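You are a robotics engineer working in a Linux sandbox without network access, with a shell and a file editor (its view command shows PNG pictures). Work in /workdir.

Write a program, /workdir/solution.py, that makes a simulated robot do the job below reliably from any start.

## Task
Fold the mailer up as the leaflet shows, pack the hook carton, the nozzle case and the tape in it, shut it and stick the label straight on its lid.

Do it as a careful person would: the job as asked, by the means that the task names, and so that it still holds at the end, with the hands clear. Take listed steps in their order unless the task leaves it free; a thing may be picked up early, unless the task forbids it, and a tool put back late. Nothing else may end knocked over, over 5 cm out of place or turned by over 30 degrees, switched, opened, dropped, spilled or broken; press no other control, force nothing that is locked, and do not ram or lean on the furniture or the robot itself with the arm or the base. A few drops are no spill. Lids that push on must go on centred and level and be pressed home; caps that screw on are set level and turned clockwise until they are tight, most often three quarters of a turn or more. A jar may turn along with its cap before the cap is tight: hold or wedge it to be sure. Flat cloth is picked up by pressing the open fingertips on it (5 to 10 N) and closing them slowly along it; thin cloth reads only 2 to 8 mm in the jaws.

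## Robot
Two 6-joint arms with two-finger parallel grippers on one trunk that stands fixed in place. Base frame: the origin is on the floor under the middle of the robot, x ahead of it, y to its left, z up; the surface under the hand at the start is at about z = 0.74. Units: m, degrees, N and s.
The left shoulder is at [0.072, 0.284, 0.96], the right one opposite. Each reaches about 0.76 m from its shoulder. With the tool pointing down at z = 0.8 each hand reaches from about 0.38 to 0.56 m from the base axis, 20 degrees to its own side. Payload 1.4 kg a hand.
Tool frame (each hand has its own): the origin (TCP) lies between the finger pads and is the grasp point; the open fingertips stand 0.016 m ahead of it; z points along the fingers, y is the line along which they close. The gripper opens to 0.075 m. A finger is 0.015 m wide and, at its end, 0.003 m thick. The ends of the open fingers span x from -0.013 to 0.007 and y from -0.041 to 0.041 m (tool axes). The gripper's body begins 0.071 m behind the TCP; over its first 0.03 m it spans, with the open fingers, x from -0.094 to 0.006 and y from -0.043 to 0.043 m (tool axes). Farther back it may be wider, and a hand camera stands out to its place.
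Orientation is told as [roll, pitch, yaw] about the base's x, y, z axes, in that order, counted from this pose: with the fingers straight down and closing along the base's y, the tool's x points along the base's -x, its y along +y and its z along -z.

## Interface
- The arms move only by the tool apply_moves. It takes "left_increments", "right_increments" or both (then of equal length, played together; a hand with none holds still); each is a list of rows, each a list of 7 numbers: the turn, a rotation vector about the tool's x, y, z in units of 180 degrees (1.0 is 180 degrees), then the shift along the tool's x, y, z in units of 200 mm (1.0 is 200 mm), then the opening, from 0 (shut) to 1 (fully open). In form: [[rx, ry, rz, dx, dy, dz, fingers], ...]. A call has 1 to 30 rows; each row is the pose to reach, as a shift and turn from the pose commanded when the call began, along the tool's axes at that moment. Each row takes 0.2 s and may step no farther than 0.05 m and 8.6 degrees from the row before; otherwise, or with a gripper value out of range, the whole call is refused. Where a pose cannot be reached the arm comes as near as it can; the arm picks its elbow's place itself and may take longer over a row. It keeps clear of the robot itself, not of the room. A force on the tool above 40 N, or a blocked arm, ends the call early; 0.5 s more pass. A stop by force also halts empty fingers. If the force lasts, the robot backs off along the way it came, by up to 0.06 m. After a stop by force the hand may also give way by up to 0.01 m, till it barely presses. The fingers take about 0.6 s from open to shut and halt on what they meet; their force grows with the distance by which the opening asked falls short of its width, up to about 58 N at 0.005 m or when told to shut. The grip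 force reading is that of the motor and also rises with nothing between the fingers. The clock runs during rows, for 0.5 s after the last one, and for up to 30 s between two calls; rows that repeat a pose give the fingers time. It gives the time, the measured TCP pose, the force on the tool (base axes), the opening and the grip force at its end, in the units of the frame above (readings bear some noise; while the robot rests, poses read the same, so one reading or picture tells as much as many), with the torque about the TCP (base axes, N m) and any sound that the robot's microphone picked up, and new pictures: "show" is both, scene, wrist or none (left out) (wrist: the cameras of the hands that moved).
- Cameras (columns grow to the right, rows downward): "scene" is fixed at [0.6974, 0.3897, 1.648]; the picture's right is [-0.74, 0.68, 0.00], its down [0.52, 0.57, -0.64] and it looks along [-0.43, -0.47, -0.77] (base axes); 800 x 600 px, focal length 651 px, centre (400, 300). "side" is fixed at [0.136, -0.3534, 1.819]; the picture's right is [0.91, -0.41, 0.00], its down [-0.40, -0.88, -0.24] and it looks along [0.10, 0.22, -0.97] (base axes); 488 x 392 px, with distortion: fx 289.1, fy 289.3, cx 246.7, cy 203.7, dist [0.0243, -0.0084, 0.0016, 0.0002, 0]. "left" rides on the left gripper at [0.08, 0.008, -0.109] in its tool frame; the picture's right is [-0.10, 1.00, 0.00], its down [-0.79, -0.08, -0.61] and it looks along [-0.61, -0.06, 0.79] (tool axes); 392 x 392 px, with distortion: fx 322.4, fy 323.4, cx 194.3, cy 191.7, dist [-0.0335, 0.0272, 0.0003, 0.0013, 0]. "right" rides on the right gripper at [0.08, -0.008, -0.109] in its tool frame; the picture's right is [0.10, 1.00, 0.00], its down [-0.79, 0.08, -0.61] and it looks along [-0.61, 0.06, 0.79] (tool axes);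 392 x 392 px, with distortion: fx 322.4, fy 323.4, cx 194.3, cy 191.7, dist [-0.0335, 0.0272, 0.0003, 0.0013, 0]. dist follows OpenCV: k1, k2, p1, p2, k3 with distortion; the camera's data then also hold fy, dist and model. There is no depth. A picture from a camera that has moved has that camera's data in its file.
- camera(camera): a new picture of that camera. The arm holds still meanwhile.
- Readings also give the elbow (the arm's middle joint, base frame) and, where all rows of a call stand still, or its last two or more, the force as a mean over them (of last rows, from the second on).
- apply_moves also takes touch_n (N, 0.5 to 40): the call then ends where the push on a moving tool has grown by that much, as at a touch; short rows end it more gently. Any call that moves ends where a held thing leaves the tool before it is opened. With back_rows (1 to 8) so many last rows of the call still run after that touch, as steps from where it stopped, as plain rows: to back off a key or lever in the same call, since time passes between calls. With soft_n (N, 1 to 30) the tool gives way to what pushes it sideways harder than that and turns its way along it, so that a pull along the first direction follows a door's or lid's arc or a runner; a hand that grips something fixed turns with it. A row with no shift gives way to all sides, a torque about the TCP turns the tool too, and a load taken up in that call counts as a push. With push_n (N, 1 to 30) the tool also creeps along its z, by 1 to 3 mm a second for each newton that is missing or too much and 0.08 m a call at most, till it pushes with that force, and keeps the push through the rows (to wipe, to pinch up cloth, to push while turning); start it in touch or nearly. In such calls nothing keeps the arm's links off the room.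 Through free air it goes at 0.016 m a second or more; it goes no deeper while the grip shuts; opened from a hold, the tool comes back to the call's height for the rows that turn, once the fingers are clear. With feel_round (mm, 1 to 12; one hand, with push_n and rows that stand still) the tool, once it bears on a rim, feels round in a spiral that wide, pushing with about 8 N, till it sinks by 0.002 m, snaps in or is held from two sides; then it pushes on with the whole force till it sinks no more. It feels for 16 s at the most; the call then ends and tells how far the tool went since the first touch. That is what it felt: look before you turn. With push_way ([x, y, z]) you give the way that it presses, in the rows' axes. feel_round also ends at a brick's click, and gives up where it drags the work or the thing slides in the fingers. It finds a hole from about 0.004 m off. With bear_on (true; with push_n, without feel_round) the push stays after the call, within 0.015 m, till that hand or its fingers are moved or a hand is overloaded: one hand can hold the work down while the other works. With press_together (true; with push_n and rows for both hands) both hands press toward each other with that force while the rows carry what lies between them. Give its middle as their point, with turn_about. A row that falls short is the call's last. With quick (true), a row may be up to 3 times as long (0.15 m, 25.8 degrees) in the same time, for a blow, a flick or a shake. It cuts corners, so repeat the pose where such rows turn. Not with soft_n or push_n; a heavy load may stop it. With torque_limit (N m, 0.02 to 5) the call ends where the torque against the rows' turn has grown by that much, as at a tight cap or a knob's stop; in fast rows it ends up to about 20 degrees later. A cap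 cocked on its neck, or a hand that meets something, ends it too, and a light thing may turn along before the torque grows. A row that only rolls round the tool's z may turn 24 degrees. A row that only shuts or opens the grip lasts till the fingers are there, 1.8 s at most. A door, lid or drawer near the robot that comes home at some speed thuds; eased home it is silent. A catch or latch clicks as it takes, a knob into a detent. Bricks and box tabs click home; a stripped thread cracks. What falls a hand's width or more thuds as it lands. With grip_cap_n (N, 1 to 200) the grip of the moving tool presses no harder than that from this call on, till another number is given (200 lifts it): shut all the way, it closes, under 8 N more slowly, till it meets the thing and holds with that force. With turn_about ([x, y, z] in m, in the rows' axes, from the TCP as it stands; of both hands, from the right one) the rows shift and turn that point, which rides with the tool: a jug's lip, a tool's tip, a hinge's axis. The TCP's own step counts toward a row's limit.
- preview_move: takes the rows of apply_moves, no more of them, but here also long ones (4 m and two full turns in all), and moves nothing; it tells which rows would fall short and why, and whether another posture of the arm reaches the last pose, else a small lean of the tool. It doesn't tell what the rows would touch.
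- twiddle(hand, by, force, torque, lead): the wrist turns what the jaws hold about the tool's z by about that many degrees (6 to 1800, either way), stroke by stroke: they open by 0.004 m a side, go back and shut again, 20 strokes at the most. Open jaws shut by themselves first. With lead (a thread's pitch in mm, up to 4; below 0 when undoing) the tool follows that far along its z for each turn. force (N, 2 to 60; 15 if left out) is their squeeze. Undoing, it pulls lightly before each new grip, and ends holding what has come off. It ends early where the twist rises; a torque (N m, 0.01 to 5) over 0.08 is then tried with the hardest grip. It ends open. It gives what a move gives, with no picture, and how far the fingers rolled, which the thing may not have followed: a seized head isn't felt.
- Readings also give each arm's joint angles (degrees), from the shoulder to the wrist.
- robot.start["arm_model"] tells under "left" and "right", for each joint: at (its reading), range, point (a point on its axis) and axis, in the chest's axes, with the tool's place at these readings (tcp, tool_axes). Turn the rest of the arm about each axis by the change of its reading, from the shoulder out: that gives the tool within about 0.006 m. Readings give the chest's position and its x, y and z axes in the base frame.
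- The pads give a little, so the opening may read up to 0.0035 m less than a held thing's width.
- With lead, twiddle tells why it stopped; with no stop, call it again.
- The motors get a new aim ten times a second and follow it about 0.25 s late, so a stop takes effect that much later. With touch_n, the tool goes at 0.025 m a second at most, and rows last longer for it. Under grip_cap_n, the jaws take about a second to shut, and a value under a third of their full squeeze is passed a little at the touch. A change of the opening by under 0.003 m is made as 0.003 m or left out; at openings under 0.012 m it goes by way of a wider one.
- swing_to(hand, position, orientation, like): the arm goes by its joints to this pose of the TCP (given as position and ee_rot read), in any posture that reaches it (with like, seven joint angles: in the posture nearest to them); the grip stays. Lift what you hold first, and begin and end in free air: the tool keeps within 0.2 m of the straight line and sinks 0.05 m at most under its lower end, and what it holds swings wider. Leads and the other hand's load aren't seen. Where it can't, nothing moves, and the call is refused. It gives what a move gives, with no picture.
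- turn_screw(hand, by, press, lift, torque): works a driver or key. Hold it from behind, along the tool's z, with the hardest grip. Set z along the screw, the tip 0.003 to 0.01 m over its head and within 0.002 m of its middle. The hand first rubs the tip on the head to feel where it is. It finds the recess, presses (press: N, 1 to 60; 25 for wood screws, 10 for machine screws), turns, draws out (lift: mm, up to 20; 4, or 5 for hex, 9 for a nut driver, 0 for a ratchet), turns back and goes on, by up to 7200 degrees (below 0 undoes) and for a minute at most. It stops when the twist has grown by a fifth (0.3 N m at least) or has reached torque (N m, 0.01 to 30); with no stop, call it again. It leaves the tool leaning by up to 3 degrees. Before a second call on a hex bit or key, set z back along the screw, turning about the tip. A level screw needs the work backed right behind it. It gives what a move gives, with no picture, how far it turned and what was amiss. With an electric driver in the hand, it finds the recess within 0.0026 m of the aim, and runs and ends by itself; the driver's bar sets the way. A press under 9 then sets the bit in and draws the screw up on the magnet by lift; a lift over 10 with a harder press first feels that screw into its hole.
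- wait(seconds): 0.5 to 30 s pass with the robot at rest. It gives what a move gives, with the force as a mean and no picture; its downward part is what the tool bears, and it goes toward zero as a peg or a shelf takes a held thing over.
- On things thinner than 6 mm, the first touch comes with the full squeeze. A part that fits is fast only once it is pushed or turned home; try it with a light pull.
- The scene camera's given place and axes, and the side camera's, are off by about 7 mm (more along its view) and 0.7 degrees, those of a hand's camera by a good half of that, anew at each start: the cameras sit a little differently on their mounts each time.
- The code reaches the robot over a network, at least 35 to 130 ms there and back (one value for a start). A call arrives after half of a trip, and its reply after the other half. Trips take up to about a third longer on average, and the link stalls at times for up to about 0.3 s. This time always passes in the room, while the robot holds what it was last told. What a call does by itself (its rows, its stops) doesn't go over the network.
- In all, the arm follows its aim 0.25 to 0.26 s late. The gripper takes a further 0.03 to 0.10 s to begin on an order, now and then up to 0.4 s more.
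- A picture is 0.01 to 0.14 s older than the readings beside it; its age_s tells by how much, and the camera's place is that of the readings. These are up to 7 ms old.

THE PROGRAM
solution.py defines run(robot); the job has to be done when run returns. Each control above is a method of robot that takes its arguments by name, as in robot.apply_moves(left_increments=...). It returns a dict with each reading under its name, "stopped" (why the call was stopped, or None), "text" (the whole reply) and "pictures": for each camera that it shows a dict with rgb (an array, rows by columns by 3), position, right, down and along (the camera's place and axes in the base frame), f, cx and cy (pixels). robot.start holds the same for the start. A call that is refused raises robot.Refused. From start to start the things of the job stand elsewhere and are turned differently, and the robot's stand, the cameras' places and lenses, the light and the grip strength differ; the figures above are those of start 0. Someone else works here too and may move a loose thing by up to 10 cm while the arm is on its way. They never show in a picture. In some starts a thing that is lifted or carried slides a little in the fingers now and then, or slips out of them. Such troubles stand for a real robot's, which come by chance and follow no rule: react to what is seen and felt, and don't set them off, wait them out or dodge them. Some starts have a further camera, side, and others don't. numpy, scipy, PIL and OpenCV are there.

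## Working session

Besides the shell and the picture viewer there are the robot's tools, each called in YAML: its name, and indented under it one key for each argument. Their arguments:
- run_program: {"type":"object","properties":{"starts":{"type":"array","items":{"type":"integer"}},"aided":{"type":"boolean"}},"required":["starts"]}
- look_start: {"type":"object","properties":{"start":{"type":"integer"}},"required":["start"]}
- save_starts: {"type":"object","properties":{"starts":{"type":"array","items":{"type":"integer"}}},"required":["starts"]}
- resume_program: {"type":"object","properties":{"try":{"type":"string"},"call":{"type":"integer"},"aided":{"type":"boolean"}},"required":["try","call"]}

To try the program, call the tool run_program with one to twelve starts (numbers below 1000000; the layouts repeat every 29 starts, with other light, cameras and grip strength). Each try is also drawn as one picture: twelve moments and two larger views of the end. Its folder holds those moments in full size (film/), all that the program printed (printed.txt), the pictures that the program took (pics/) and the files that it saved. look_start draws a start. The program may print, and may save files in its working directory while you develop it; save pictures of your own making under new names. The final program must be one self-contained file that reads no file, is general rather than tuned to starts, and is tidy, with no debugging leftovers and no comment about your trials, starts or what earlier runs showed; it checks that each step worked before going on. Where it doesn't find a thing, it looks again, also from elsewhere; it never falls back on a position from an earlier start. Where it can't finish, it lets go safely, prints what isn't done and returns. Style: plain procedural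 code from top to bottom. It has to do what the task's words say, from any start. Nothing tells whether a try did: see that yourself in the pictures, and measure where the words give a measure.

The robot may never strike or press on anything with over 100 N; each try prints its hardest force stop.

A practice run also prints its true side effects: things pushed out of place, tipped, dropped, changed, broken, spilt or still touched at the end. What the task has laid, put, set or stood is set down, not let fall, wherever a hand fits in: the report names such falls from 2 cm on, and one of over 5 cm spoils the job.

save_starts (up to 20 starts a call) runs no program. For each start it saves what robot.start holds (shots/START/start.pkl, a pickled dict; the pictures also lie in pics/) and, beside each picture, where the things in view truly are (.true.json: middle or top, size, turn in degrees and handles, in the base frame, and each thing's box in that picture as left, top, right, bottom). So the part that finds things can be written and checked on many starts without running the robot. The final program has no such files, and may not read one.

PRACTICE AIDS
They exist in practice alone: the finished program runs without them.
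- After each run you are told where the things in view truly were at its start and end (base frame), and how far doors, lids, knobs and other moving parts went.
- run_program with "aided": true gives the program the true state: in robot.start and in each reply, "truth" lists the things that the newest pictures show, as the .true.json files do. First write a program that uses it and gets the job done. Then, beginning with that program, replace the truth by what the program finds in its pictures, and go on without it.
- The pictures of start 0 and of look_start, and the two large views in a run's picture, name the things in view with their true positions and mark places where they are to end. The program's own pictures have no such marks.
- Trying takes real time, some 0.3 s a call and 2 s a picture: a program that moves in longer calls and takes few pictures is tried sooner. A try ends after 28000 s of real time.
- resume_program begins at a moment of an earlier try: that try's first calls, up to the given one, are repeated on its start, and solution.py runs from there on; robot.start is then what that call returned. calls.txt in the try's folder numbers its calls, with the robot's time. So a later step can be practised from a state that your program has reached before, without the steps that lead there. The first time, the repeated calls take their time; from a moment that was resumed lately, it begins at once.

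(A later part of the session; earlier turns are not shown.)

```bash
cd /workdir && cat src/d_model.py src/d_see.py src/e_walls.py src/d_z_place.py
```

```text
# ---------------------------------------------------------------- the mailer as hinged panels

def both_sides(half):
    return half + [(u, -v) for u, v in half[::-1]]


# Each panel: the one it hangs on, the way from its crease to its end, how far out that crease lies, and its
# outline in the flat blank (mm). Side panels are given for the left and mirrored.
MIDDLE_PANELS = {
    "front": ("base", (-1, 0), 54, both_sides([(-54, 90), (-118.5, 90), (-118.5, 10), (-113, 8.5), (-109.5, 4)])),
    "back": ("base", (1, 0), 54, both_sides([(54, 90), (118.5, 90)])),
    "lid": ("back", (1, 0), 118.5, both_sides([(118.5, 82.5), (223, 82.5)])),
    "flap": ("lid", (1, 0), 223, both_sides([(223, 77.5), (263, 77.5), (272.6, 74.4), (279.5, 67.4), (282.8, 58)]))}
SIDE_PANELS = {
    "front ear": ("front", 90, [(-116.5, 90), (-114.8, 115.3), (-100.6, 139.5), (-60, 139.5), (-56, 90)]),
    "back ear": ("back", 90, [(56, 90), (60, 139.5), (100.6, 139.5), (114.8, 115.3), (116.5, 90)]),
    "wing": ("lid", 82.5, [(120, 82.5), (127.4, 102.8), (135.4, 113.6), (148.6, 126.4), (165.3, 138), (196.8, 138),
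                           (217, 82.5)]),
    "outer": ("base", 93.3, [(-55.1, 93.3), (-55.1, 158.4), (55.1, 158.4), (55.1, 93.3)]),
    "top": ("outer", 158.4, [(-51.2, 158.4), (-51.2, 165.1), (51.2, 165.1), (51.2, 158.4)]),
    "inner": ("top", 165.1, [(-51, 165.1), (-47.8, 227.3), (47.8, 227.3), (51, 165.1)])}
PANELS = {"base": (None, None, 0, both_sides([(-54, 93.3), (54, 93.3)])), **MIDDLE_PANELS}
for _hand in HANDS:
    for _name, (_parent, _crease, _outline) in SIDE_PANELS.items():
        PANELS[_hand + " " + _name] = (_parent if _parent in PANELS else _hand + " " + _parent, (0, SIGN[_hand]),
                                       _crease, [(u, v * SIGN[_hand]) for u, v in _outline[::SIGN[_hand]]])


def placings(folds):
    """For each panel the turn and shift (mm) that take it from the flat blank to its place in the mailer's frame."""
    placed = {"base": (np.eye(3), np.zeros(3))}
    for name, (parent, way, crease, _) in list(PANELS.items())[1:]:
        R, p = placed[parent]
        hinge = np.array([way[0] * crease, way[1] * crease, 1.5])
        fold = turn([way[1], -way[0], 0], folds.get(name, 0))
        placed[name] = R @ fold, p + R @ (hinge - fold @ hinge)
    return placed


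def grip(panel, folds, uv, slant, opening=0.0):
    """Stop that pinches a left panel at a point of the flat blank.

    Seen on the flat blank, the hand comes from the left, or by the slant from the lid's side.
    """
    R, p = placings(folds)[panel]
    back = R @ [np.sin(np.radians(slant)), np.cos(np.radians(slant)), 0]
    return R @ np.r_[uv, 1.5] + p, np.column_stack([np.cross(R[:, 2], back), -R[:, 2], -back]), opening


# ---------------------------------------------------------------- seeing the mailer

HINGES = list(PANELS)[1:]
Edges = namedtuple("Edges", "panel flat pixels out free weight")


def panel_tables():
    """A map of the flat blank that tells the panel at each mm, and points along all panels' outlines."""
    flat, marks = np.full((440, 500), -1, np.int8), []
    for index, (*_, outline) in enumerate(PANELS.values()):
        corners = np.array(outline, float)
        cv2.fillPoly(flat, [np.int32((corners + [130, 250])[:, ::-1] * 16)], index, shift=4)
        sense = np.sign(cv2.contourArea(np.float32(corners), oriented=True))
        for a, b in zip(corners, np.roll(corners, -1, 0)):
            count, along = int(np.linalg.norm(b - a) / 5), unit(b - a)
            marks += [(index, *(a + (b - a) * (k + 0.5) / count), 1.5, sense * along[1], -sense * along[0], 0)
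                      for k in range(count)]
    marks = np.array(marks)
    return flat, np.int32(marks[:, 0]), marks[:, 1:4], marks[:, 4:]


FLAT_MAP, MARK_PANEL, MARK_AT, MARK_OUT = panel_tables()


def panels_at(state):
    """Turn and shift (mm) of each panel, from the mailer's x, y, z, roll, pitch and yaw and its folds."""
    axes = turn(Z, state[5]) @ turn([state[3], state[4], 0], 1)
    R, p = map(np.array, zip(*placings(dict(zip(HINGES, state[6:]))).values()))
    return axes @ R, p @ axes.T + state[:3] + [0, 0, TABLE * 1000]


def first_hit(panels, eye, targets):
    """For the ray to each target: how far before it the first panel lies (mm), and the target's height over that."""
    R, p = panels
    start, end = np.einsum("pi,pij->pj", eye - p, R)[:, None], (targets - p[:, None]) @ R
    part = (1.5 - start[..., 2]) / (end[..., 2] - start[..., 2] + 1e-9)
    u, v = (np.clip(start[..., k] + part * (end[..., k] - start[..., k]) + shift + 0.5, 0, size - 1).astype(int)
            for k, shift, size in zip((0, 1), (130, 250), FLAT_MAP.shape))
    part = np.where((FLAT_MAP[u, v] == np.arange(len(R))[:, None]) & (part > 0), part, np.inf)
    height = np.abs(end[part.argmin(0), np.arange(len(targets)), 2] - 1.5)
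    return (1 - part.min(0)) * np.linalg.norm(targets - eye, axis=1), height


def block(xs, ys, zs):
    return np.array([(x, y, z) for x in xs for y in ys for z in zs]) / 1000


def robot_mask(view):
    """Where in the picture the arms may hide something."""
    mask = np.zeros(view.rgb.shape[:2], np.uint8)
    for hand, (p, R, opening) in view.hands.items():
        half = opening * 500
        parts = [np.vstack([block((-8, 8), (s * half - s, s * (half + 4)), [17]),
                            block((-38, 8), (s * half - s, s * (half + 13)), [-16]),
                            block((-64, 8), (s * half - s, s * (half + 25)), [-45, -70])]) for s in (1, -1)]
        parts.append(block((-96, 10), (-52, 52), (-105, -60)))
        if hand != view.name:
            parts += [block((-75, -13), (-31, 31), (-205, -100)), block((-10, 98), (-18, 18), (-135, -102))]
            chain = arm_chain(hand, joints(hand, p, R))[0]
            for centre in np.vstack([np.linspace(a, b, 6) for a, b in zip(chain, chain[1:])]):
                depth = (centre - view.camera.p) @ view.camera.R[:, 2]
                if depth > 0.08 and view.name not in HANDS:
                    cv2.circle(mask, np.int32(project(view.camera, centre)).tolist(), int(0.048 * view.camera.focal[0] / depth), 1, -1)
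        for part in parts:
            points = part @ R.T + p
            points = points[(points - view.camera.p) @ view.camera.R[:, 2] > 0.01]
            if len(points) > 2:
                cv2.fillConvexPoly(mask, cv2.convexHull(np.int32(project(view.camera, points))), 1)
    return cv2.dilate(mask, np.ones((7, 7) if view.name in HANDS else (5, 5), np.uint8)) > 0


def layers(view):
    """The picture's warmth and brightness, blank where the arms are."""
    smooth = cv2.GaussianBlur(np.float32(view.rgb), (0, 0), 0.7)
    smooth[robot_mask(view)] = np.nan
    return np.dstack([smooth[..., 0] - smooth[..., 2], smooth.mean(-1)])


def card_colour(warm, light):
    return np.clip((warm / (light + 10) - 0.22) / 0.15, 0, 1)


def seen_edges(camera, panels, marks):
    """Those marks that lie on an outline of the card as this camera sees it."""
    panel, eye = MARK_PANEL[marks], camera.p * 1000
    R, p = panels[0][panel], panels[1][panel]
    points, outward = np.einsum("nij,nj->ni", R, MARK_AT[marks]) + p, np.einsum("nij,nj->ni", R, MARK_OUT[marks])
    rays, along = points - eye, np.cross(outward, R[:, :, 2])
    face = -np.sign((outward * rays).sum(1) * (R[:, :, 2] * rays).sum(1))[:, None]
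    points += 1.5 * face * R[:, :, 2]
    aside = np.cross(along, rays)
    aside *= np.sign((aside * (outward + face * R[:, :, 2])).sum(1, keepdims=True)) / np.linalg.norm(aside, axis=1)[:, None]
    wide = 1 + 2 * np.linalg.norm(rays, axis=1, keepdims=True) / camera.focal[0]
    before, height = first_hit(panels, eye, np.vstack([points - aside, points + 2.5 * aside, points - wide * aside]))
    (inside, outside, farther), (own, gap, _) = before.reshape(3, -1), height.reshape(3, -1)
    free = np.isinf(outside)
    pixels = project(camera, points / 1000)
    step = project(camera, (points + along) / 1000) - pixels
    length = np.linalg.norm(step, axis=1) + 1e-9
    out = np.c_[-step[:, 1], step[:, 0]] / length[:, None]
    out *= np.sign(((project(camera, (points + aside) / 1000) - pixels) * out).sum(1, keepdims=True))
    keep = ((inside < 0) | (own < 2.6)) & (free | (outside < 0) & (gap > 5))
    keep &= np.isfinite(farther) & (rays @ camera.R[:, 2] > 40)
    edges = Edges(panel, MARK_AT[marks] + 1.5 * face * Z, pixels, out, free, np.minimum(1, length * 1.5))
    return Edges(*(field[keep] for field in edges))


def find_edges(picture, edges, span):
    """Search across each edge for so many pixels: where the card ends, and how clearly (0 to 1; nan where hidden)."""
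    if not len(edges.pixels):
        return np.zeros(0), np.zeros(0)
    offsets, along = np.arange(-span - 3, span + 3.01, 0.5), edges.out[:, ::-1] * [-1, 1]
    line = edges.pixels[:, None] + offsets[:, None] * edges.out[:, None]
    warm, light = np.mean([cv2.remap(picture, np.float32(line + k * along[:, None]), None, cv2.INTER_LINEAR,
                                     borderValue=(np.nan,) * 4) for k in (-1.5, 0, 1.5)], 0).transpose(2, 0, 1)
    card = card_colour(warm, light)
    ending = (warm[:, 4:-8] - warm[:, 8:-4]) / (0.14 * light[:, :-12] + 5) * card[:, :-12] * (1 - 0.7 * card[:, 12:])
    shading = np.abs(np.log((light[:, 4:-8] + 10) / (light[:, 8:-4] + 10))) / 0.1 * card[:, :-12] * card[:, 12:]
    response = np.maximum(ending, np.tanh(shading / 1.5) * np.where(edges.free, 0.6, 1)[:, None])
    hidden = np.isnan(response[:, len(offsets) // 2 - 6])
    shift, strength = peak(np.nan_to_num(response) * (1 - 0.2 * (offsets[6:-6] / span) ** 2), offsets[6:-6])
    return shift, np.where(hidden, np.nan, np.clip(strength, 0, 1))


def agreement(cameras, pictures, state, marks, span=2):
    """How many of the marks' edges the pictures show, less a share of those that they ought to show."""
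    panels, total = panels_at(state), 0
    for camera, picture in zip(cameras, pictures):
        edges = seen_edges(camera, panels, marks)
        total += np.nansum(edges.weight * (find_edges(picture, edges, span)[1] - np.where(edges.free, 0.45, 0.35)))
    return total


def fit_mailer(views, guess, doubt):
    """The mailer's state that puts its edges on those in the pictures, from a guess and its doubt.

    Each camera may be a little off. Gives the state and the share of its outline that was found.
    """
    pictures, count, marks = [layers(view) for view in views], len(guess), np.arange(len(MARK_AT))
    sizes = np.concatenate([doubt] + [[2] * 3 + [0.5] * 3 if view.name in HANDS else [1] * 3 + [0.03] * 3 for view in views])
    x = np.zeros(len(sizes))

    def cameras(x):
        return [nudged(view.camera, change) for view, change in zip(views, x[count:].reshape(-1, 6))]

    def settle(x, reach):
        panels, matches, shares = panels_at(guess + x[:count]), [], np.zeros(2)
        for camera, picture in zip(cameras(x), pictures):
            edges = seen_edges(camera, panels, marks)
            scale = camera.focal[0] / max(200, np.linalg.norm(panels[1][0] - camera.p * 1000))
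            span = max(2, round(reach * scale))
            shift, strength = find_edges(picture, edges, span)
            use = (strength > 0.4) & (edges.free | (reach < 7))
            noise = np.hypot(0.4, np.where(edges.free, 0.5, 1.2) * scale) + (span - 2) / 4
            matches.append((edges.panel[use], edges.flat[use], (edges.pixels + shift[:, None] * edges.out)[use],
                            (edges.out * (np.sqrt(strength * edges.weight) / noise)[:, None])[use]))
            shares += (edges.free & use).sum(), (edges.free & ~np.isnan(strength)).sum()

        def misses(x):
            R, p = panels_at(guess + x[:count])
            return np.concatenate([
                ((project(camera, (np.einsum("nij,nj->ni", R[panel], flat) + p[panel]) / 1000) - found) * out).sum(1)
                for camera, (panel, flat, found, out) in zip(cameras(x), matches)])

        return robust_steps(misses, x, np.diag(4 / sizes ** 2), 1.0, 2)[0], shares[0] / max(shares[1], 40)

    def scan(x, hinge):
        index, below = 6 + HINGES.index(hinge), {hinge}
        for name, (parent, *_) in PANELS.items():
            below |= {name} if parent in below else set()
        moved = marks[np.isin(MARK_PANEL, [list(PANELS).index(name) for name in below])]
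        changes = np.r_[-108:-20:4, -20:20:1 if hinge in ("back", "lid") else 2, 20:109:4]
        changes = changes[np.abs(guess[index] + changes - 45) < 75]
        moved, views_now, trial = moved[::1 + len(moved) // 150], cameras(x), np.tile(x, (len(changes), 1))
        trial[:, index] = changes
        merit = [agreement(views_now, pictures, guess + row[:count], moved) for row in trial]
        return trial[np.argmax(merit - 12 * changes ** 2 / (changes ** 2 + 400))]

    for reach in (24, 16, 10, 6, 4):
        x, share = settle(x, reach)
    for hinge in HINGES:
        if doubt[6 + HINGES.index(hinge)] > 4:
            x = scan(x, hinge)
    for reach in (5, 3, 2, 2):
        x, share = settle(x, reach)
    return guess + x[:count], share


def search_mailer(views, state):
    """The state shifted and turned to where most of the mailer lies on card in the pictures."""
    R, p = (part[MARK_PANEL] for part in panels_at(state))
    origin = np.r_[state[:2], 0]
    points = (np.einsum("nij,nj->ni", R, MARK_AT - 5 * MARK_OUT) + p - origin)[::5]
    shifts = np.array([(x, y, 0) for x in range(-128, 129, 8) for y in range(-128, 129, 8)])
    cards, best = [np.nan_to_num(card_colour(*layers(view).transpose(2, 0, 1)), nan=0.5) for view in views], (0, state)
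    for yaw in range(-40, 41, 5):
        moved = (points @ turn(Z, yaw).T + shifts[:, None] + origin) / 1000
        score = sum(cv2.remap(card, np.float32(project(view.camera, moved)), None, cv2.INTER_NEAREST, borderValue=0.5).mean(1)
                    for view, card in zip(views, cards))
        if score.max() > best[0]:
            best = score.max(), state + np.r_[shifts[score.argmax()], 0, 0, yaw, np.zeros(len(HINGES))]
    return best[1]


VIEWPOINTS = {"side": ((-30, 165, 140), stance(-60, 5, 22), 75), "front": ((-70, 72, 160), stance(0, 28, 0), 75),
              "above": ((-25, 45, 150), stance(-90, 5, 8), 75), "lid": ((0, 85, 150), stance(-90, 5, -8), 75)}


def locate(*hands, worked=(), viewpoint="side"):
    """Bring these hands' cameras to the mailer and measure its pose and folds. Gives the views by name.

    Worked holds the folds that were just made, with the angles that they should have.
    """
    S.folds.update(worked)
    doubt = np.r_[10, 10, 0.7, 1, 1, 4, [0.1 if hinge in S.locked else 8 if hinge in worked else
                                         3 if abs(S.folds[hinge]) > 4 else 1 for hinge in HINGES]]
    for _ in range(3):
        if hands:
            travel({hand: at(hand, *VIEWPOINTS[viewpoint]) for hand in hands})
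        views = [look(name) for name in (*S.fixed, *HANDS)]
        guess = np.r_[S.pose[:2] * 1000, 0, 0, 0, S.pose[2], [S.folds[hinge] for hinge in HINGES]]
        state, share = fit_mailer(views, guess, doubt)
        if share < 0.75:
            print("wide search, share %.2f" % share)  #dev
            wide = fit_mailer(views, search_mailer(views, guess), np.where(doubt == 3, 8, doubt))
            state, share = max((state, share), wide, key=lambda fit: fit[1])
        S.share, S.state = share, state  #dev
        if share > 0.55:
            S.pose, S.folds = np.r_[state[:2] / 1000, state[5]], dict(zip(HINGES, state[6:]))
            if np.linalg.norm(state[:2] - guess[:2]) < 45:
                return {view.name: view for view in views}
    raise Failed("the mailer is not seen as it should be")


# ---------------------------------------------------------------- front and back wall

def ear_grip(wall, angle, bend, slant, opening=0.0, back=0.0):
    """Stop that pinches the ear of the front or back wall, the hand slanting toward the wall's upper edge."""
    s = 1 if wall == "back" else -1
    uv = np.array([92 * s, 113]) + back * turn(Z, -s * slant)[:2, 1]
    return grip("left %s ear" % wall, {wall: angle, "left %s ear" % wall: bend}, uv, s * slant, opening)


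def carry(hand, way, **options):
    """Go through (mailer's pose, stop) pairs, taking the mailer along."""
    waypoints = []
    for pose, stop in way:
        S.pose = np.array(pose, float)
        waypoints.append(at(hand, *stop))
    move({hand: waypoints}, **options)


def pinches_card(hand):
    return 0.0008 < S.last[hand + "_opening"] < 0.014


def take_ear(wall, slant):
    """Pry the right ear of a flat wall off the table and pinch it."""
    u = 78 if wall == "back" else -78
    pin = stance(-90, 5 if wall == "back" else 15, 20)
    locate("left")
    hold("left", u, 55, pin)
    for _ in range(3):
        locate("right")
        lift_edge("right", u, 139.5, 49.5)
        point, axes, _ = ear_grip(wall, 0, 45, slant)
        trace("right", [(point + [0, 55, 35], axes, 34), (point + [0, 52, 0], axes, 34)])
        trace("right", [(point, axes, 34)], step=0.015)
        trace("right", [(point, axes, 0)], rest=3)
        rep("ear", "right")  #dev
        if pinches_card("right"):
            trace("left", [((u, 55, 70), pin)])
            return park("left")
        trace("right", [(point, axes, 34), (point + [0, 52, 10], axes, 34)])
    raise Failed("the %s wall's ear is not caught" % wall)


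def raise_back_wall(y):
    """Carry the blank by the ear to where the hand has room, take a new grip and fold the wall well over."""
    trace("right", [ear_grip("back", angle, 50, 0) for angle in (0, 15, 30, 42, 54)], step=0.015)
    carry("right", [((0.35, y, -15), ear_grip("back", 54, 50, 0))], step=0.015)
    pause(2)
    trace("right", [ear_grip("back", 40, 45, 0), ear_grip("back", 26, 34, 0)], step=0.015)
    trace("right", [ear_grip("back", 26, 34, 0, 20)], rest=2)
    locate("left", worked={"back": 23, "right back ear": 28})
    park("left")
    trace("right", [ear_grip("back", 24, 40, 40, 20)])
    trace("right", [ear_grip("back", 24, 40, 40)], rest=3)
    rep("ear", "right")  #dev
    way = [((x, y, yaw), ear_grip("back", angle, bend, 40)) for angle, bend, x, yaw in [
        (40, 48, 0.35, -12), (60, 40, 0.36, -8), (80, 20, 0.38, -4), (100, 0, 0.39, 0), (120, -8, 0.39, 0),
        (135, -12, 0.39, 0), (143, -13, 0.39, 0)]]
    carry("right", way, step=0.015)
    pause(3)
    carry("right", way[:2:-1] + [((0.43, y, 13 + 50 * y), ear_grip("back", 86, 10, 40))], step=0.015)
    trace("right", [ear_grip("back", 86, 10, 40, 25)], rest=3)
    trace("right", [ear_grip("back", 86, 10, 40, 25, 55)])
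    trace("right", [((-5, 195, 115), stance(-20, 12, 18), 55)])
    locate("right", worked={"back": 77, "right back ear": 3, "right wing": -10})
    if S.folds["back"] < 60:
        raise Failed("the back wall does not stand")


def raise_front_wall(y):
    """Fold the front wall over by its ear, stand it upright and hand it to the left hand."""
    way = [((x, y, yaw + 50 * y), ear_grip("front", angle, bend, 45)) for angle, bend, x, yaw in [
        (30, 45, 0.43, 14), (60, 30, 0.41, 14), (80, 15, 0.39, 14), (100, 3, 0.37, 14), (120, -6, 0.35, 18)]]
    carry("right", way, step=0.015)
    pause(5)
    carry("right", [way[-2], ((0.39, y, 0), ear_grip("front", 92, 15, 45))], step=0.015)
    locate("left", worked={"front": 90, "right front ear": 10, "back": 72})
    if S.folds["front"] < 55:
        raise Failed("the front wall does not stand")
    take_front_wall("left")
    let_go("right", 25, 55)
    trace("right", [((-60, 190, 130), stance(0, 3, 25), 25)])


def raise_walls():
    take_ear("back", 0)
    y = free_y("walls", [(0.35, -15), (0.43, 14), (0.35, 18)], -0.11, 0.09)
    raise_back_wall(y)
    take_ear("front", 45)
    raise_front_wall(y)


# ---------------------------------------------------------------- room on the table

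# What the mailer and the hands take up low over the table in each part of the job (u, v in mm).
FOOTPRINTS = {
    "flat": [(-120, -140), (-55, -228), (55, -228), (120, -201), (197, -138), (283, -70), (283, 70), (197, 138),
             (55, 228), (-55, 228), (-120, 140)],
    "walls": [(-120, -207), (-55, -228), (55, -228), (55, 228), (-55, 228), (-120, 180)],
    "right side": [(-90, -130), (-15, -250), (45, -250), (55, 228), (-55, 228)],
    "left side": [(-180, 215), (-45, 310), (45, 310), (180, 270), (60, -130), (-60, -130)],
    "wings": [(-60, -110), (60, -110), (75, 300), (15, 300), (-180, 110)],
    "box": [(-60, -100), (60, -100), (60, 180), (-180, 180)]}


def free_y(footprint, spots, low, high):
    """The y, near the present one, at which a footprint clears the tray and the feeder at each (x, yaw)."""
    corners = np.array(FOOTPRINTS[footprint]) / 1000
    edge = np.linspace(corners, np.roll(corners, -1, 0), 8).reshape(-1, 2)
    points = np.vstack([edge @ turn(Z, yaw)[:2, :2].T + [x, 0] for x, yaw in spots])

    def merit(y):
        gap = min(-cv2.pointPolygonTest(np.float32(outline), (x, v + y), True) for outline in S.obstacles for x, v in points)
        return min(gap, 0.035) - 0.05 * abs(y - S.pose[1])

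    return max(np.arange(low, high + 0.001, 0.005), key=merit)


def note_obstacles(views):
    """Outlines of the tray, in which the things lie in a row, and of the feeder with its label."""
    goods, label = np.array([search(name, views)[:2] for name in GOODS]), search("label", views)
    row = max((a - b for a in goods for b in goods), key=np.linalg.norm)
    S.obstacles = [patch(*bounds) @ turn(Z, yaw)[:2, :2].T / 1000 + centre for bounds, yaw, centre in (
        ((-130, 130, -65, 65), np.degrees(np.arctan2(row[1], row[0])), goods.mean(0)), ((-46, 96, -60, 60), label[2], label[:2]))]


def drag_blank(goal):
    """Slide the flat blank to a new pose under both hands' fingertips, sideways first, making up for what the arms give."""
    start, axes = S.pose, stance(-90, 5, 15)
    along = {hand: np.clip(370 - 1000 * at(hand, (0, 115, 0), axes)[0][0], -75, 85) for hand in HANDS}
    travel({hand: at(hand, (along[hand], 115, 70), axes) for hand in HANDS})
    move({hand: [at(hand, (along[hand], 115, 14), axes)] for hand in HANDS}, step=0.01)
    bear_down(12, *HANDS)
    landed = {hand: where(hand)[0] - at(hand, (along[hand], 115, 0), axes)[0] for hand in HANDS}
    aside, poses = np.array([start[0], goal[1], start[2]]), []
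    for a, b in ((start, aside), (aside, goal)):
        poses += [*np.linspace(a, b, int(np.abs((b - a) / [0.03, 0.03, 6]).max()) + 2)[1:], b]
    for S.pose in poses:
        ways = {}
        for hand in HANDS:
            p, R, _ = at(hand, (along[hand], 115, 0), axes)
            p = p + landed[hand] + np.clip(aim(hand)[0] - where(hand)[0], -0.02, 0.02)
            ways[hand] = [(np.r_[p[:2], aim(hand)[0][2]], R, 0)]
        move(ways, step=0.01, swing=3)
        bear_down(12, *HANDS)
    rep("dragged")  #dev
    move({hand: [(where(hand)[0], aim(hand)[1], 0), at(hand, (along[hand], 115, 90), axes)] for hand in HANDS}, step=0.015)
    park(*HANDS)


def see_blank():
    """Set the flat blank's rough pose; gives the fixed cameras' views."""
    views = [look(name) for name in S.fixed]
    score, S.pose = find_blank(views)
    if score < 0.4:
        score, S.pose = find_blank(views + [look(hand) for hand in HANDS])
    print("blank %.2f" % score, S.pose * [1000, 1000, 1])  #dev
    if score < 0.4:
        raise Failed("the flat mailer is not found")
    return views


def find_mailer():
    """Bring the blank within easy reach, and use it as the target that calibrates the arms and the cameras."""
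    move({hand: [park_pose(hand)] for hand in HANDS}, step=0.045)
    note_obstacles(see_blank())
    for attempt in range(6):
        x = np.clip(S.pose[0], 0.3, 0.35)
        goal = np.array([x, free_y("flat", [(x, 4)], -0.13, 0.1), 4])
        if attempt < 4 and (np.abs(S.pose - goal) > [0.021, 0.016, 4.5]).any():
            drag_blank(goal)
            see_blank()
            continue
        pose, surveys = S.pose, {hand: survey(hand, S.pose) for hand in HANDS}
        views = see_blank()
        print("sightings", [len(sightings) for sightings, _ in surveys.values()])  #dev
        if (np.abs(S.pose - pose) < [0.008, 0.008, 3]).all() and min(len(sightings) for sightings, _ in surveys.values()) > 3:
            break
    else:
        raise Failed("the mailer is not seen well enough")
    S.pose = calibrate(pose, surveys)
    for view in views:
        camera, _, count = fit_outline(view, S.pose, reach=15)
        if count >= 80:
            S.fixed[view.name] = camera
    note_obstacles([view._replace(camera=S.fixed[view.name]) for view in views])
```

```bash
cd /workdir && cat src/g_pack.py src/h_lid.py src/i_label.py; ls runs | tail -20
```

```text
# ---------------------------------------------------------------- packing

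# Length and width of each thing, and where along v it goes (mm).
GOODS = {"hook carton": (75, 48, 50), "nozzle case": (62, 40, 0), "tape": (49, 49, -50)}
BESIDE = (-40, 215, 125)  # where the hand passes the standing lid on its way between tray and mailer
Grasp = namedtuple("Grasp", "p R lean by_ends width over")


def heading_of(place):
    return np.degrees(np.arctan2(place[1] + 0.3, place[0] - 0.06))


def choose_grasp(name, place):
    """A way to take a thing at this x, y and yaw by two sides, and the place from which the hand then sees it.

    The hand leans as it has to under the standing lid; the less it leans, the nearer to its end it takes the thing.
    Where need be it comes a little askew, and the jaws turn the thing straight. The last resort is an upright hand.
    """
    yaws = [heading_of(place) + k for k in (0, 20, -20, 40, -40, 65, -65, 90, -90)] if name == "tape" else [place[2], place[2] + 180]
    choices = []
    for skews, leans in (((0,), (32, 36, 40, 28, 24)), ((12, -12, 22, -22), (32, 40, 48, 24)),
                         ((0, 12, -12, 22, -22), (18, 12)), ((0, -12, 12), (0,))):
        choices += [(yaw, skew, lean, False) for skew in skews for lean in leans for yaw in yaws]
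        if name == "nozzle case" and skews == (0,):
            choices += [(yaw + 90, 0, lean, True) for lean in (32, 36, 40, 24, 16) for yaw in yaws]
    grasps = []
    for yaw, skew, lean, by_ends in choices:
        R, ahead = turn(Z, yaw + skew) @ stance(0, lean), 4 if name == "tape" or by_ends or not lean else min(2, 1.3 * lean - 39)
        tip = np.r_[place[:2], TABLE + 0.01] + ahead / 1000 * turn(Z, yaw)[:, 0]
        for sight in (turn(Z, yaw + skew) @ stance(0, angle) for angle in (lean, lean / 2, 0)):
            grasps.append(Grasp(tip - R @ TIP, R, lean, by_ends, GOODS[name][0 if by_ends else 1], (tip - 0.115 * sight[:, 2], sight)))
    return within_reach("right", [([(grasp.p, grasp.R), grasp.over], grasp) for grasp in grasps], name)


def holds(grasp):
    return abs(S.last["right_opening"] * 1000 - grasp.width + 1) < 6


def pick(name):
    """Find a thing, take it gently by two sides and lift it. Gives the grasp, or None if it was missed.

    A thing that only an upright hand reaches is just turned across the arm's way, for the next attempt.
    """
    place = search(name)
    for _ in range(4):
        grasp = choose_grasp(name, place)
        travel({"right": (*grasp.over, JAW)})
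        before, (score, place) = place, spot(look("right"), name, place, 0.13, 0.001)
        print("close look %.2f" % score, None if place is None else (place - before) * [1000, 1000, 1])  #dev
        if score < 0.5:
            park("right")
            place = search(name)
        elif np.linalg.norm((place - before)[:2]) < 0.015:
            break
    grasp = choose_grasp(name, place)
    judge(name, place)  #dev
    p, R, opening = grasp.p, grasp.R, min(JAW, grasp.width / 1000 + 0.027)
    travel({"right": (*grasp.over, JAW)})
    go("right", p + Z * 0.025, R, opening, step=0.025)
    go("right", p, R, step=0.008)
    go("right", p, R, 0, rest=6, grip_cap_n=12)
    rep("gripped %d %s" % (grasp.lean, grasp.by_ends), "right")  #dev
    if not grasp.lean:
        R = turn(Z, heading_of(place) - 55) @ DOWN
        go("right", p + Z * 0.002, R)
    elif holds(grasp):
        go("right", p + Z * 0.04, R, step=0.015)
        go("right", *grasp.over)
        return grasp if holds(grasp) else None
    go("right", *aim("right"), opening, rest=2)
    go("right", p + Z * 0.1, R)
    return None


def put_in(name, grasp):
    """Set the held thing on the mailer's floor. Beside a wall the hand leans away from it."""
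    v, opening = -GOODS[name][2], grasp.width + 6
    axes = stance(-90, 0, grasp.lean) if grasp.by_ends else leaning(-v / 4.7, grasp.lean)
    u = 0 if grasp.by_ends else min(8, 1.3 * grasp.lean - 35)
    travel({"right": at("right", BESIDE, axes)})
    trace("right", [((u - 15, v * 0.6, 110), axes)])
    if holds(grasp):
        trace("right", [((u, v * 0.7, 60), axes), ((u, v, 25), axes)], step=0.015)
        trace("right", [((u, v, 13), axes)], step=0.005)
        rep("down", "right")  #dev
        trace("right", [((u, v, 13), axes, opening)], rest=2)
        trace("right", [((u, v, 32), axes, opening)], step=0.008)
        trace("right", [((u - 3, v * 0.7, 60), axes, opening), ((u - 15, v * 0.6, 115), axes, opening)])


def is_packed(name, views):
    score, place = max((spot(view, name, S.pose, 0.11, 0.002) for view in views.values()), key=lambda found: found[0])
    print("packed", name, "%.2f" % score, None if place is None else local(np.r_[place[:2], TABLE])[:2])  #dev
    return score > 0.4 and (np.abs((place - S.pose)[:2] @ turn(Z, S.pose[2])[:2, :2]) < [0.035, 0.068]).all()


def pack():
    for name in GOODS:
        for _ in range(5):
            grasp = pick(name)
            if grasp:
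                put_in(name, grasp)
            packed = grasp and is_packed(name, locate("right", viewpoint="above"))
            park("right")
            if packed:
                break
        else:
            raise Failed("the %s does not get into the mailer" % name)
        show_items()  #dev


# ---------------------------------------------------------------- the lid

def on_lid(lid, flap, u, v):
    """Point on the outer face of the lid or its flap, from its place on the flat blank."""
    R, p = placings({"back": 90, "lid": lid, "flap": flap})["lid" if u < 223 else "flap"]
    return R @ [u, v, 0] + p


def lid_lean():
    """How far the lid has come from upright toward shut."""
    return S.folds["back"] + S.folds["lid"] - 90


def take_side(hand):
    """Pinch a finished side wall from above."""
    axes = leaning(0, 48)
    travel({hand: at(hand, (-32, 135, 110), leaning(15, 30), 26)})
    trace(hand, [((-26, 90, 84), leaning(0, 44), 26)])
    trace(hand, [((-14, 90, 48), axes, 26)], step=0.015)
    trace(hand, [((-14, 90, 48), axes, 0)], rest=3, grip_cap_n=200)
    if not pinches_card(hand):
        raise Failed("the %s side wall is not caught" % hand)


def leave_side(hand):
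    let_go(hand, 26, 0)
    trace(hand, [((-26, 90, 82), leaning(0, 44), 26), ((-32, 135, 110), leaning(15, 30), 26)], step=0.025)


def crease_flap():
    """Pinch the flap and fold it right over, so that it springs back to about square.

    The lid is tipped back meanwhile, as the hand cannot point upward.
    """
    def stop(lid, flap, opening=0, back=0):
        point, axes, _ = grip("flap", {"back": 90, "lid": lid, "flap": flap}, (254, 50), 35)
        return point - back * axes[:, 2], axes @ turn(Z, 180), opening

    lid, flap = lid_lean(), S.folds["flap"]
    travel({"right": at("right", *stop(lid, flap, 45, 60))})
    trace("right", [stop(lid, flap, 45)], step=0.02)
    trace("right", [stop(lid, flap)], rest=3, grip_cap_n=200)
    trace("right", [stop(-15, 30), stop(-30, 70), stop(-44, 110), stop(-53, 135), stop(-54, 140)], swing=5)
    peek("peak", "scene", *HANDS)  #dev
    pause(4)
    trace("right", [stop(-44, 115), stop(-25, 90), stop(0, 80)], swing=5)
    trace("right", [stop(0, 80, 24)], rest=2)
    trace("right", [stop(-4, 80, 24, 55)])


def crease_wing(hand):
    """Pinch a wing and fold it square; it springs half way back."""
    def stop(bend, opening, back=0):
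        point, axes, _ = grip("left wing", {"back": 90, "lid": lid, "left wing": bend}, (176, 120), 22)
        return point - back * axes[:, 2], axes, opening

    lid, first = lid_lean(), max(S.folds[hand + " wing"], -8) + 2
    travel({hand: at(hand, *stop(first + 3, 56, 50))})
    trace(hand, [stop(first, 56)], step=0.02)
    trace(hand, [stop(first, 0)], rest=3, grip_cap_n=200)
    trace(hand, [stop(bend, 0) for bend in np.linspace(first, 96, 8)], rest=6)
    trace(hand, [stop(72, 0), stop(52, 0)])
    trace(hand, [stop(52, 24)], rest=2)
    trace(hand, [stop(52, 24, 45)])


def flatten_wing(hand, gap):
    """Push a creased wing in with one finger and squeeze it toward the lid, so that it springs back to square."""
    def stop(v, opening, off=1):
        return R @ [168, v, -off] + p, axes, opening, 1

    folds = {"back": 90, "lid": lid_lean()}
    R, p = placings(folds)["lid"]
    axes = grip("left wing", folds, (176, 120), 22)[1]
    travel({hand: at(hand, *stop(158, 34, -55))})
    trace(hand, [stop(142, 34, 9)])
    trace(hand, [stop(84, 34, 9), stop(68, 32, 4), stop(59, 28)], step=0.012)
    trace(hand, [stop(58, gap)], rest=6)
    peek("squeezed", "scene", hand)  #dev
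    trace(hand, [stop(60, 30), stop(74, 36, 4), stop(125, 36, 7)], step=0.015)


def fold_wing(hand):
    """Fold a wing till it stays about square; a wing that stands out would catch on the side wall."""
    wing = hand + " wing"
    locate(hand, viewpoint="front")
    for gap in (11, 11, 9.5, 8):
        if S.folds[wing] < 35:
            crease_wing(hand)
            locate(hand, worked={wing: 50}, viewpoint="front")
        if S.folds[wing] >= 35:
            flatten_wing(hand, gap)
            locate(hand, worked={wing: 83}, viewpoint="front")
        if S.folds[wing] > 79.5:
            return
    raise Failed("the %s does not stay in" % wing)


def crease_lid():
    locate("left")
    take_side("left")
    shift_mailer("left", (0.45, free_y("box", [(0.45, 0)], -0.09, 0.01), 0))
    lean_on("left", 20)
    locate("right", viewpoint="front")
    for _ in range(2):
        crease_flap()
        locate("right", worked={"flap": 76, "lid": -5}, viewpoint="front")
        if S.folds["flap"] > 55:
            break
    else:
        raise Failed("the flap does not stay folded")
    shift_mailer("left", (0.405, free_y("box", [(0.405, 0)], 0.005, 0.05), 0))
    lean_on("left")
    fold_wing("right")
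    take_side("right")
    leave_side("left")
    shift_mailer("right", (0.405, free_y("wings", [(0.405, 0)], -0.15, 0.03), 0))
    lean_on("right")
    fold_wing("left")


def astride(lid, flap, ahead, along=42, slack=0):
    """Stop with the near fingertip on the flap, so far from its crease, and the far finger on the lid."""
    axes = stance(-90, ahead, 0) @ turn(Y, -np.interp(lid + flap, [70, 150], [35, 15]))
    front, ridge = on_lid(lid, flap, 223 + along, 0), on_lid(lid, 0, 222.9, 0)
    down = on_lid(lid, 0, 221.9, 0) - ridge
    back = ridge + down * ((front - ridge) @ axes[:, 2]) / (down @ axes[:, 2]) * (ahead < lid)
    return front, axes, (back - front) @ axes[:, 1] + slack, -1


def on_ridge(lid, u, ahead, opening, down=0):
    """Stop with the far finger's tip on the lid."""
    return on_lid(lid, 0, u, 0) - [0, 0, down], stance(-90, ahead, 0) @ turn(Y, -15), opening, 1


def shut_lid(hand):
    """Hold the flap folded under between the jaws, swing the lid down, let the flap out and press the lid home."""
    lid = lid_lean()
    point, *rest = astride(lid, S.folds["flap"], 0, slack=10)
    travel({hand: at(hand, point + [0, 110, 15], stance(-90, 0, 42), *rest[1:])})
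    trace(hand, [(point + [0, 0, 12], *rest)], step=0.02)
    for state in ((lid + 8, 90, -3, 42, 7), (lid + 12, 102, -6, 42, 4), (8, 115, -3), (14, 118, 20), (27, 118, 34), (40, 118, 44), (52, 118, 46), (63, 118, 46, 38)):
        trace(hand, [astride(*state)], step=0.008, swing=5)
        peek("%d %d" % state[:2], "scene", hand)  #dev
    for state in ((68, 203, 30, 45, 2), (72, 203, 12, 45, 2), (90, 203, 5, 45, 6)):
        trace(hand, [on_ridge(*state)], step=0.008, swing=5)
        peek("%d %d" % (state[0], state[2]), "scene", hand)  #dev
    pause(2)
    trace(hand, [on_ridge(90, 203, 5, 45, -12)], step=0.003)
    trace(hand, [on_ridge(90, 203, 5, 45, -70)], step=0.015)


def close():
    shift_mailer("right", (0.42, np.clip(S.pose[1], -0.08, -0.02), -17))
    leave_side("right")
    park("left")
    locate("right", viewpoint="front")
    shut_lid("right")
    S.locked.update(("flap", "left wing", "right wing"))
    locate("right", worked={"lid": 90})
    if lid_lean() < 84:
        raise Failed("the lid does not stay shut")


# ---------------------------------------------------------------- the label

LID = 67.5  # height of the shut lid, mm
LABEL_PLACE = -20  # v of the label's middle on it, mm


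def label_grip(dip, slant, u, v, z, opening=0.0, roll=0.0):
    """Stop for the lower pad, with the jaws over and under the label's near edge.

    The hand slants in from the left, and the plane between its jaws dips toward the label's far edge.
    """
    axes = turn(X, roll) @ turn(Y, dip) @ turn(Z, -slant) @ np.column_stack([-Y, -Z, X])
    return np.array([u, v, z], float), axes, opening, 1


def on_corner(dip, back=0):
    """Place along u and height of the pinch when the label's near strip is bent up by the dip."""
    out, z = polar(dip, 17 + back)
    return -15 - out, z - 1.5


def choose_scoop(place):
    """Dip and slant at which the left hand reaches the label, and a stop from which it sees it."""
    choices = []
    for dips, slants in (((35, 45, 30, 55), (20, 25, 30, 15, 10)), ((45, 55, 65), (20, 30, 38, 45))):
        for dip, slant in ((dip, slant) for dip in dips for slant in slants):
            stops = [label_grip(dip, slant, u, v, FEEDER + z, opening, roll) for u, v, z, opening, roll in (
                (-60, 15, 60, 40, 0), (-62, 40, -8, 30, 0), (-30, 40, 10, 30, 0), (-30, 40, 80, 0, 24))]
            choices.append(([at("left", *stop, pose=place) for stop in stops], (dip, slant, stops[0])))
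    return within_reach("left", choices, "label")


def find_label():
    """The label's x, y and yaw and its height (mm) as the left hand sees them, and that hand's dip and slant."""
    place = search("label")
    for _ in range(4):
        dip, slant, stop = choose_scoop(place)
        travel({"left": at("left", *stop, pose=place)})
        S.tag = "find label"  #dev
        view = look("left")
        score, seen = spot(view, "label", place, 0.16, 0.002)
        seen, level, share = fit_label(view, seen, FEEDER) if score > 0.4 else (place, 0, 0)
        print("label %.2f share %.2f level %.1f" % (score, share, level), (seen - place) * [1000, 1000, 1], dip, slant)  #dev
        judge("label", seen)  #dev
        if share < 0.4:
            park("left")
            place = search("label")
        elif (np.abs(seen - place) < [0.015, 0.015, 8]).all():
            return seen, level, dip, slant
        else:
            place = seen
    raise Failed("the label is not seen well enough")


def take_label():
    """Scoop up the label's free left corner, pinch it and peel the label off sideways. Gives the hand's slant."""
    place, level, dip, slant = find_label()

    def stop(u, v, z, opening=0.0, roll=0.0):
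        return label_grip(dip, slant, u, v, level + z, opening, roll)

    opening, (u, z) = np.interp(dip, [35, 65], [26, 42]), on_corner(dip)
    under = min(-36, -43.5 + 8 / np.tan(np.radians(dip)))
    trace("left", [stop(-62, 44, 30, opening), stop(-62, 44, -8, opening)], place, step=0.015)
    trace("left", [stop(under, 40, -8, opening)], place, step=0.008)
    trace("left", [stop(under, 40, -2, opening), stop(u, 40, z, opening)], place, step=0.005)
    trace("left", [stop(u, 40, z)], place, rest=3, grip_cap_n=200)
    lab("shut", "left")  #dev
    way = [stop(*([0, line, 0] + turn(X, roll) @ [u, 40 - line, z]), roll=roll)
           for roll, line in ((8, 28), (16, 25), (24, 15), (24, -10), (24, -50), (24, -150))]
    trace("left", way, place, step=0.005, swing=3)
    lab("off", "left", "scene")  #dev
    return slant


def label_error(near):
    """How far the label lies from its place on the lid (u, v in mm, yaw) as the right hand sees both from above."""
    view = look("right")
    guess = np.r_[S.pose[:2] * 1000, 0, 0, 0, S.pose[2], [S.folds[hinge] for hinge in HINGES]]
    state, _ = fit_mailer([view], guess, np.r_[8, 8, 3, 1, 1, 3, [2 if hinge == "lid" else 0.3 for hinge in HINGES]])
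    axes = turn(Z, state[5])[:2, :2]
    wanted = np.r_[(state[:2] + axes @ [1.5, LABEL_PLACE]) / 1000, state[5]]
    seen, level, share = fit_label(view, wanted, LID + state[2] + 1, near)
    error = np.r_[(seen - wanted)[:2] @ axes * 1000, seen[2] - wanted[2]]
    print("label error", error, "level %.1f share %.2f" % (level - state[2], share), (state - guess)[:6])  #dev
    lab("   ")  #dev
    return error if share > 0.4 else None


def lay_label(slant):
    """Lay the label on the lid and slide it straight, pin its far edge and draw the lower finger out."""
    def stop(u, v, z, opening=0.0):
        return label_grip(30, slant, u, v, LID + z, opening)

    (u, z), (out, up) = on_corner(30), on_corner(30, 40)
    origin, axes = frame_of(S.pose)
    place = np.r_[(origin + axes @ [0.0015, LABEL_PLACE / 1000, 0])[:2], S.pose[2]]
    travel({"left": at("left", *stop(u, 40, 90), pose=place), "right": at("right", *VIEWPOINTS["lid"])})
    trace("left", [stop(u, 40, z + 1)], place, step=0.008)
    S.tag = "laid"  #dev
    for _ in range(5):
        error = label_error(-12)
        if error is None or (np.abs(error) < [1.5, 4, 1.2]).all():
            break
        place = place - np.r_[axes[:2, :2] @ error[:2] / 1000, error[2]]
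        trace("left", [stop(u, 40, z + 1)], place, step=0.004, swing=2)
    pin = stance(0, 10, 22)
    travel({"right": at("right", (32, 50, 110), pin, 0)})
    trace("right", [((32, 40, LID + 8), pin)], step=0.012)
    trace("right", [((32, 40, LID - 2), pin)], step=0.004)
    bear_down(12, "right")
    rep("pinned", "right")  #dev
    lab("pinned", "scene")  #dev
    trace("left", [stop(u, 40, z + 1, 12)], place, rest=3)
    trace("left", [stop(out, 40, up + 1, 12)], place, step=0.005)
    lab("free", "scene")  #dev
    trace("left", [stop(out, 80, 80, 12)], place)
    park("left")


def press_label():
    """Dab the label down all over, from its far edge to its near one; wiping would drag the box along."""
    axes, depth = stance(0, 10, 10), LID - lag("right")[2]
    way = [((32, 40, LID + 12), axes)]
    for u, columns in ((32, 1), (0, -1), (-30, 1)):
        for v in (60, 40, 20, 0, -20)[::columns]:
            way += [((u, v, z), axes) for z in (LID + 8, depth, depth, depth, LID + 8)]
    trace("right", way, step=0.02)
    trace("right", [((-40, 60, LID + 70), axes)])


def label():
    park("right")
    lay_label(take_label())
    press_label()
    locate("right", worked={"lid": 90}, viewpoint="lid")
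    error = label_error(-45.5)
    park("right")
    if error is None or abs(error[2]) > 5 or lid_lean() < 84:
        raise Failed("the label does not lie straight on a shut lid")
115_start21
116_start1
117_start12
118_start1
118_start12
118_start17
118_start4
119_start1
119_start10
119_start12
119_start17
119_start4
119_start8
120_start30
120_start33
120_start37
120_start39
120_start41
120_start50
121_start39
```

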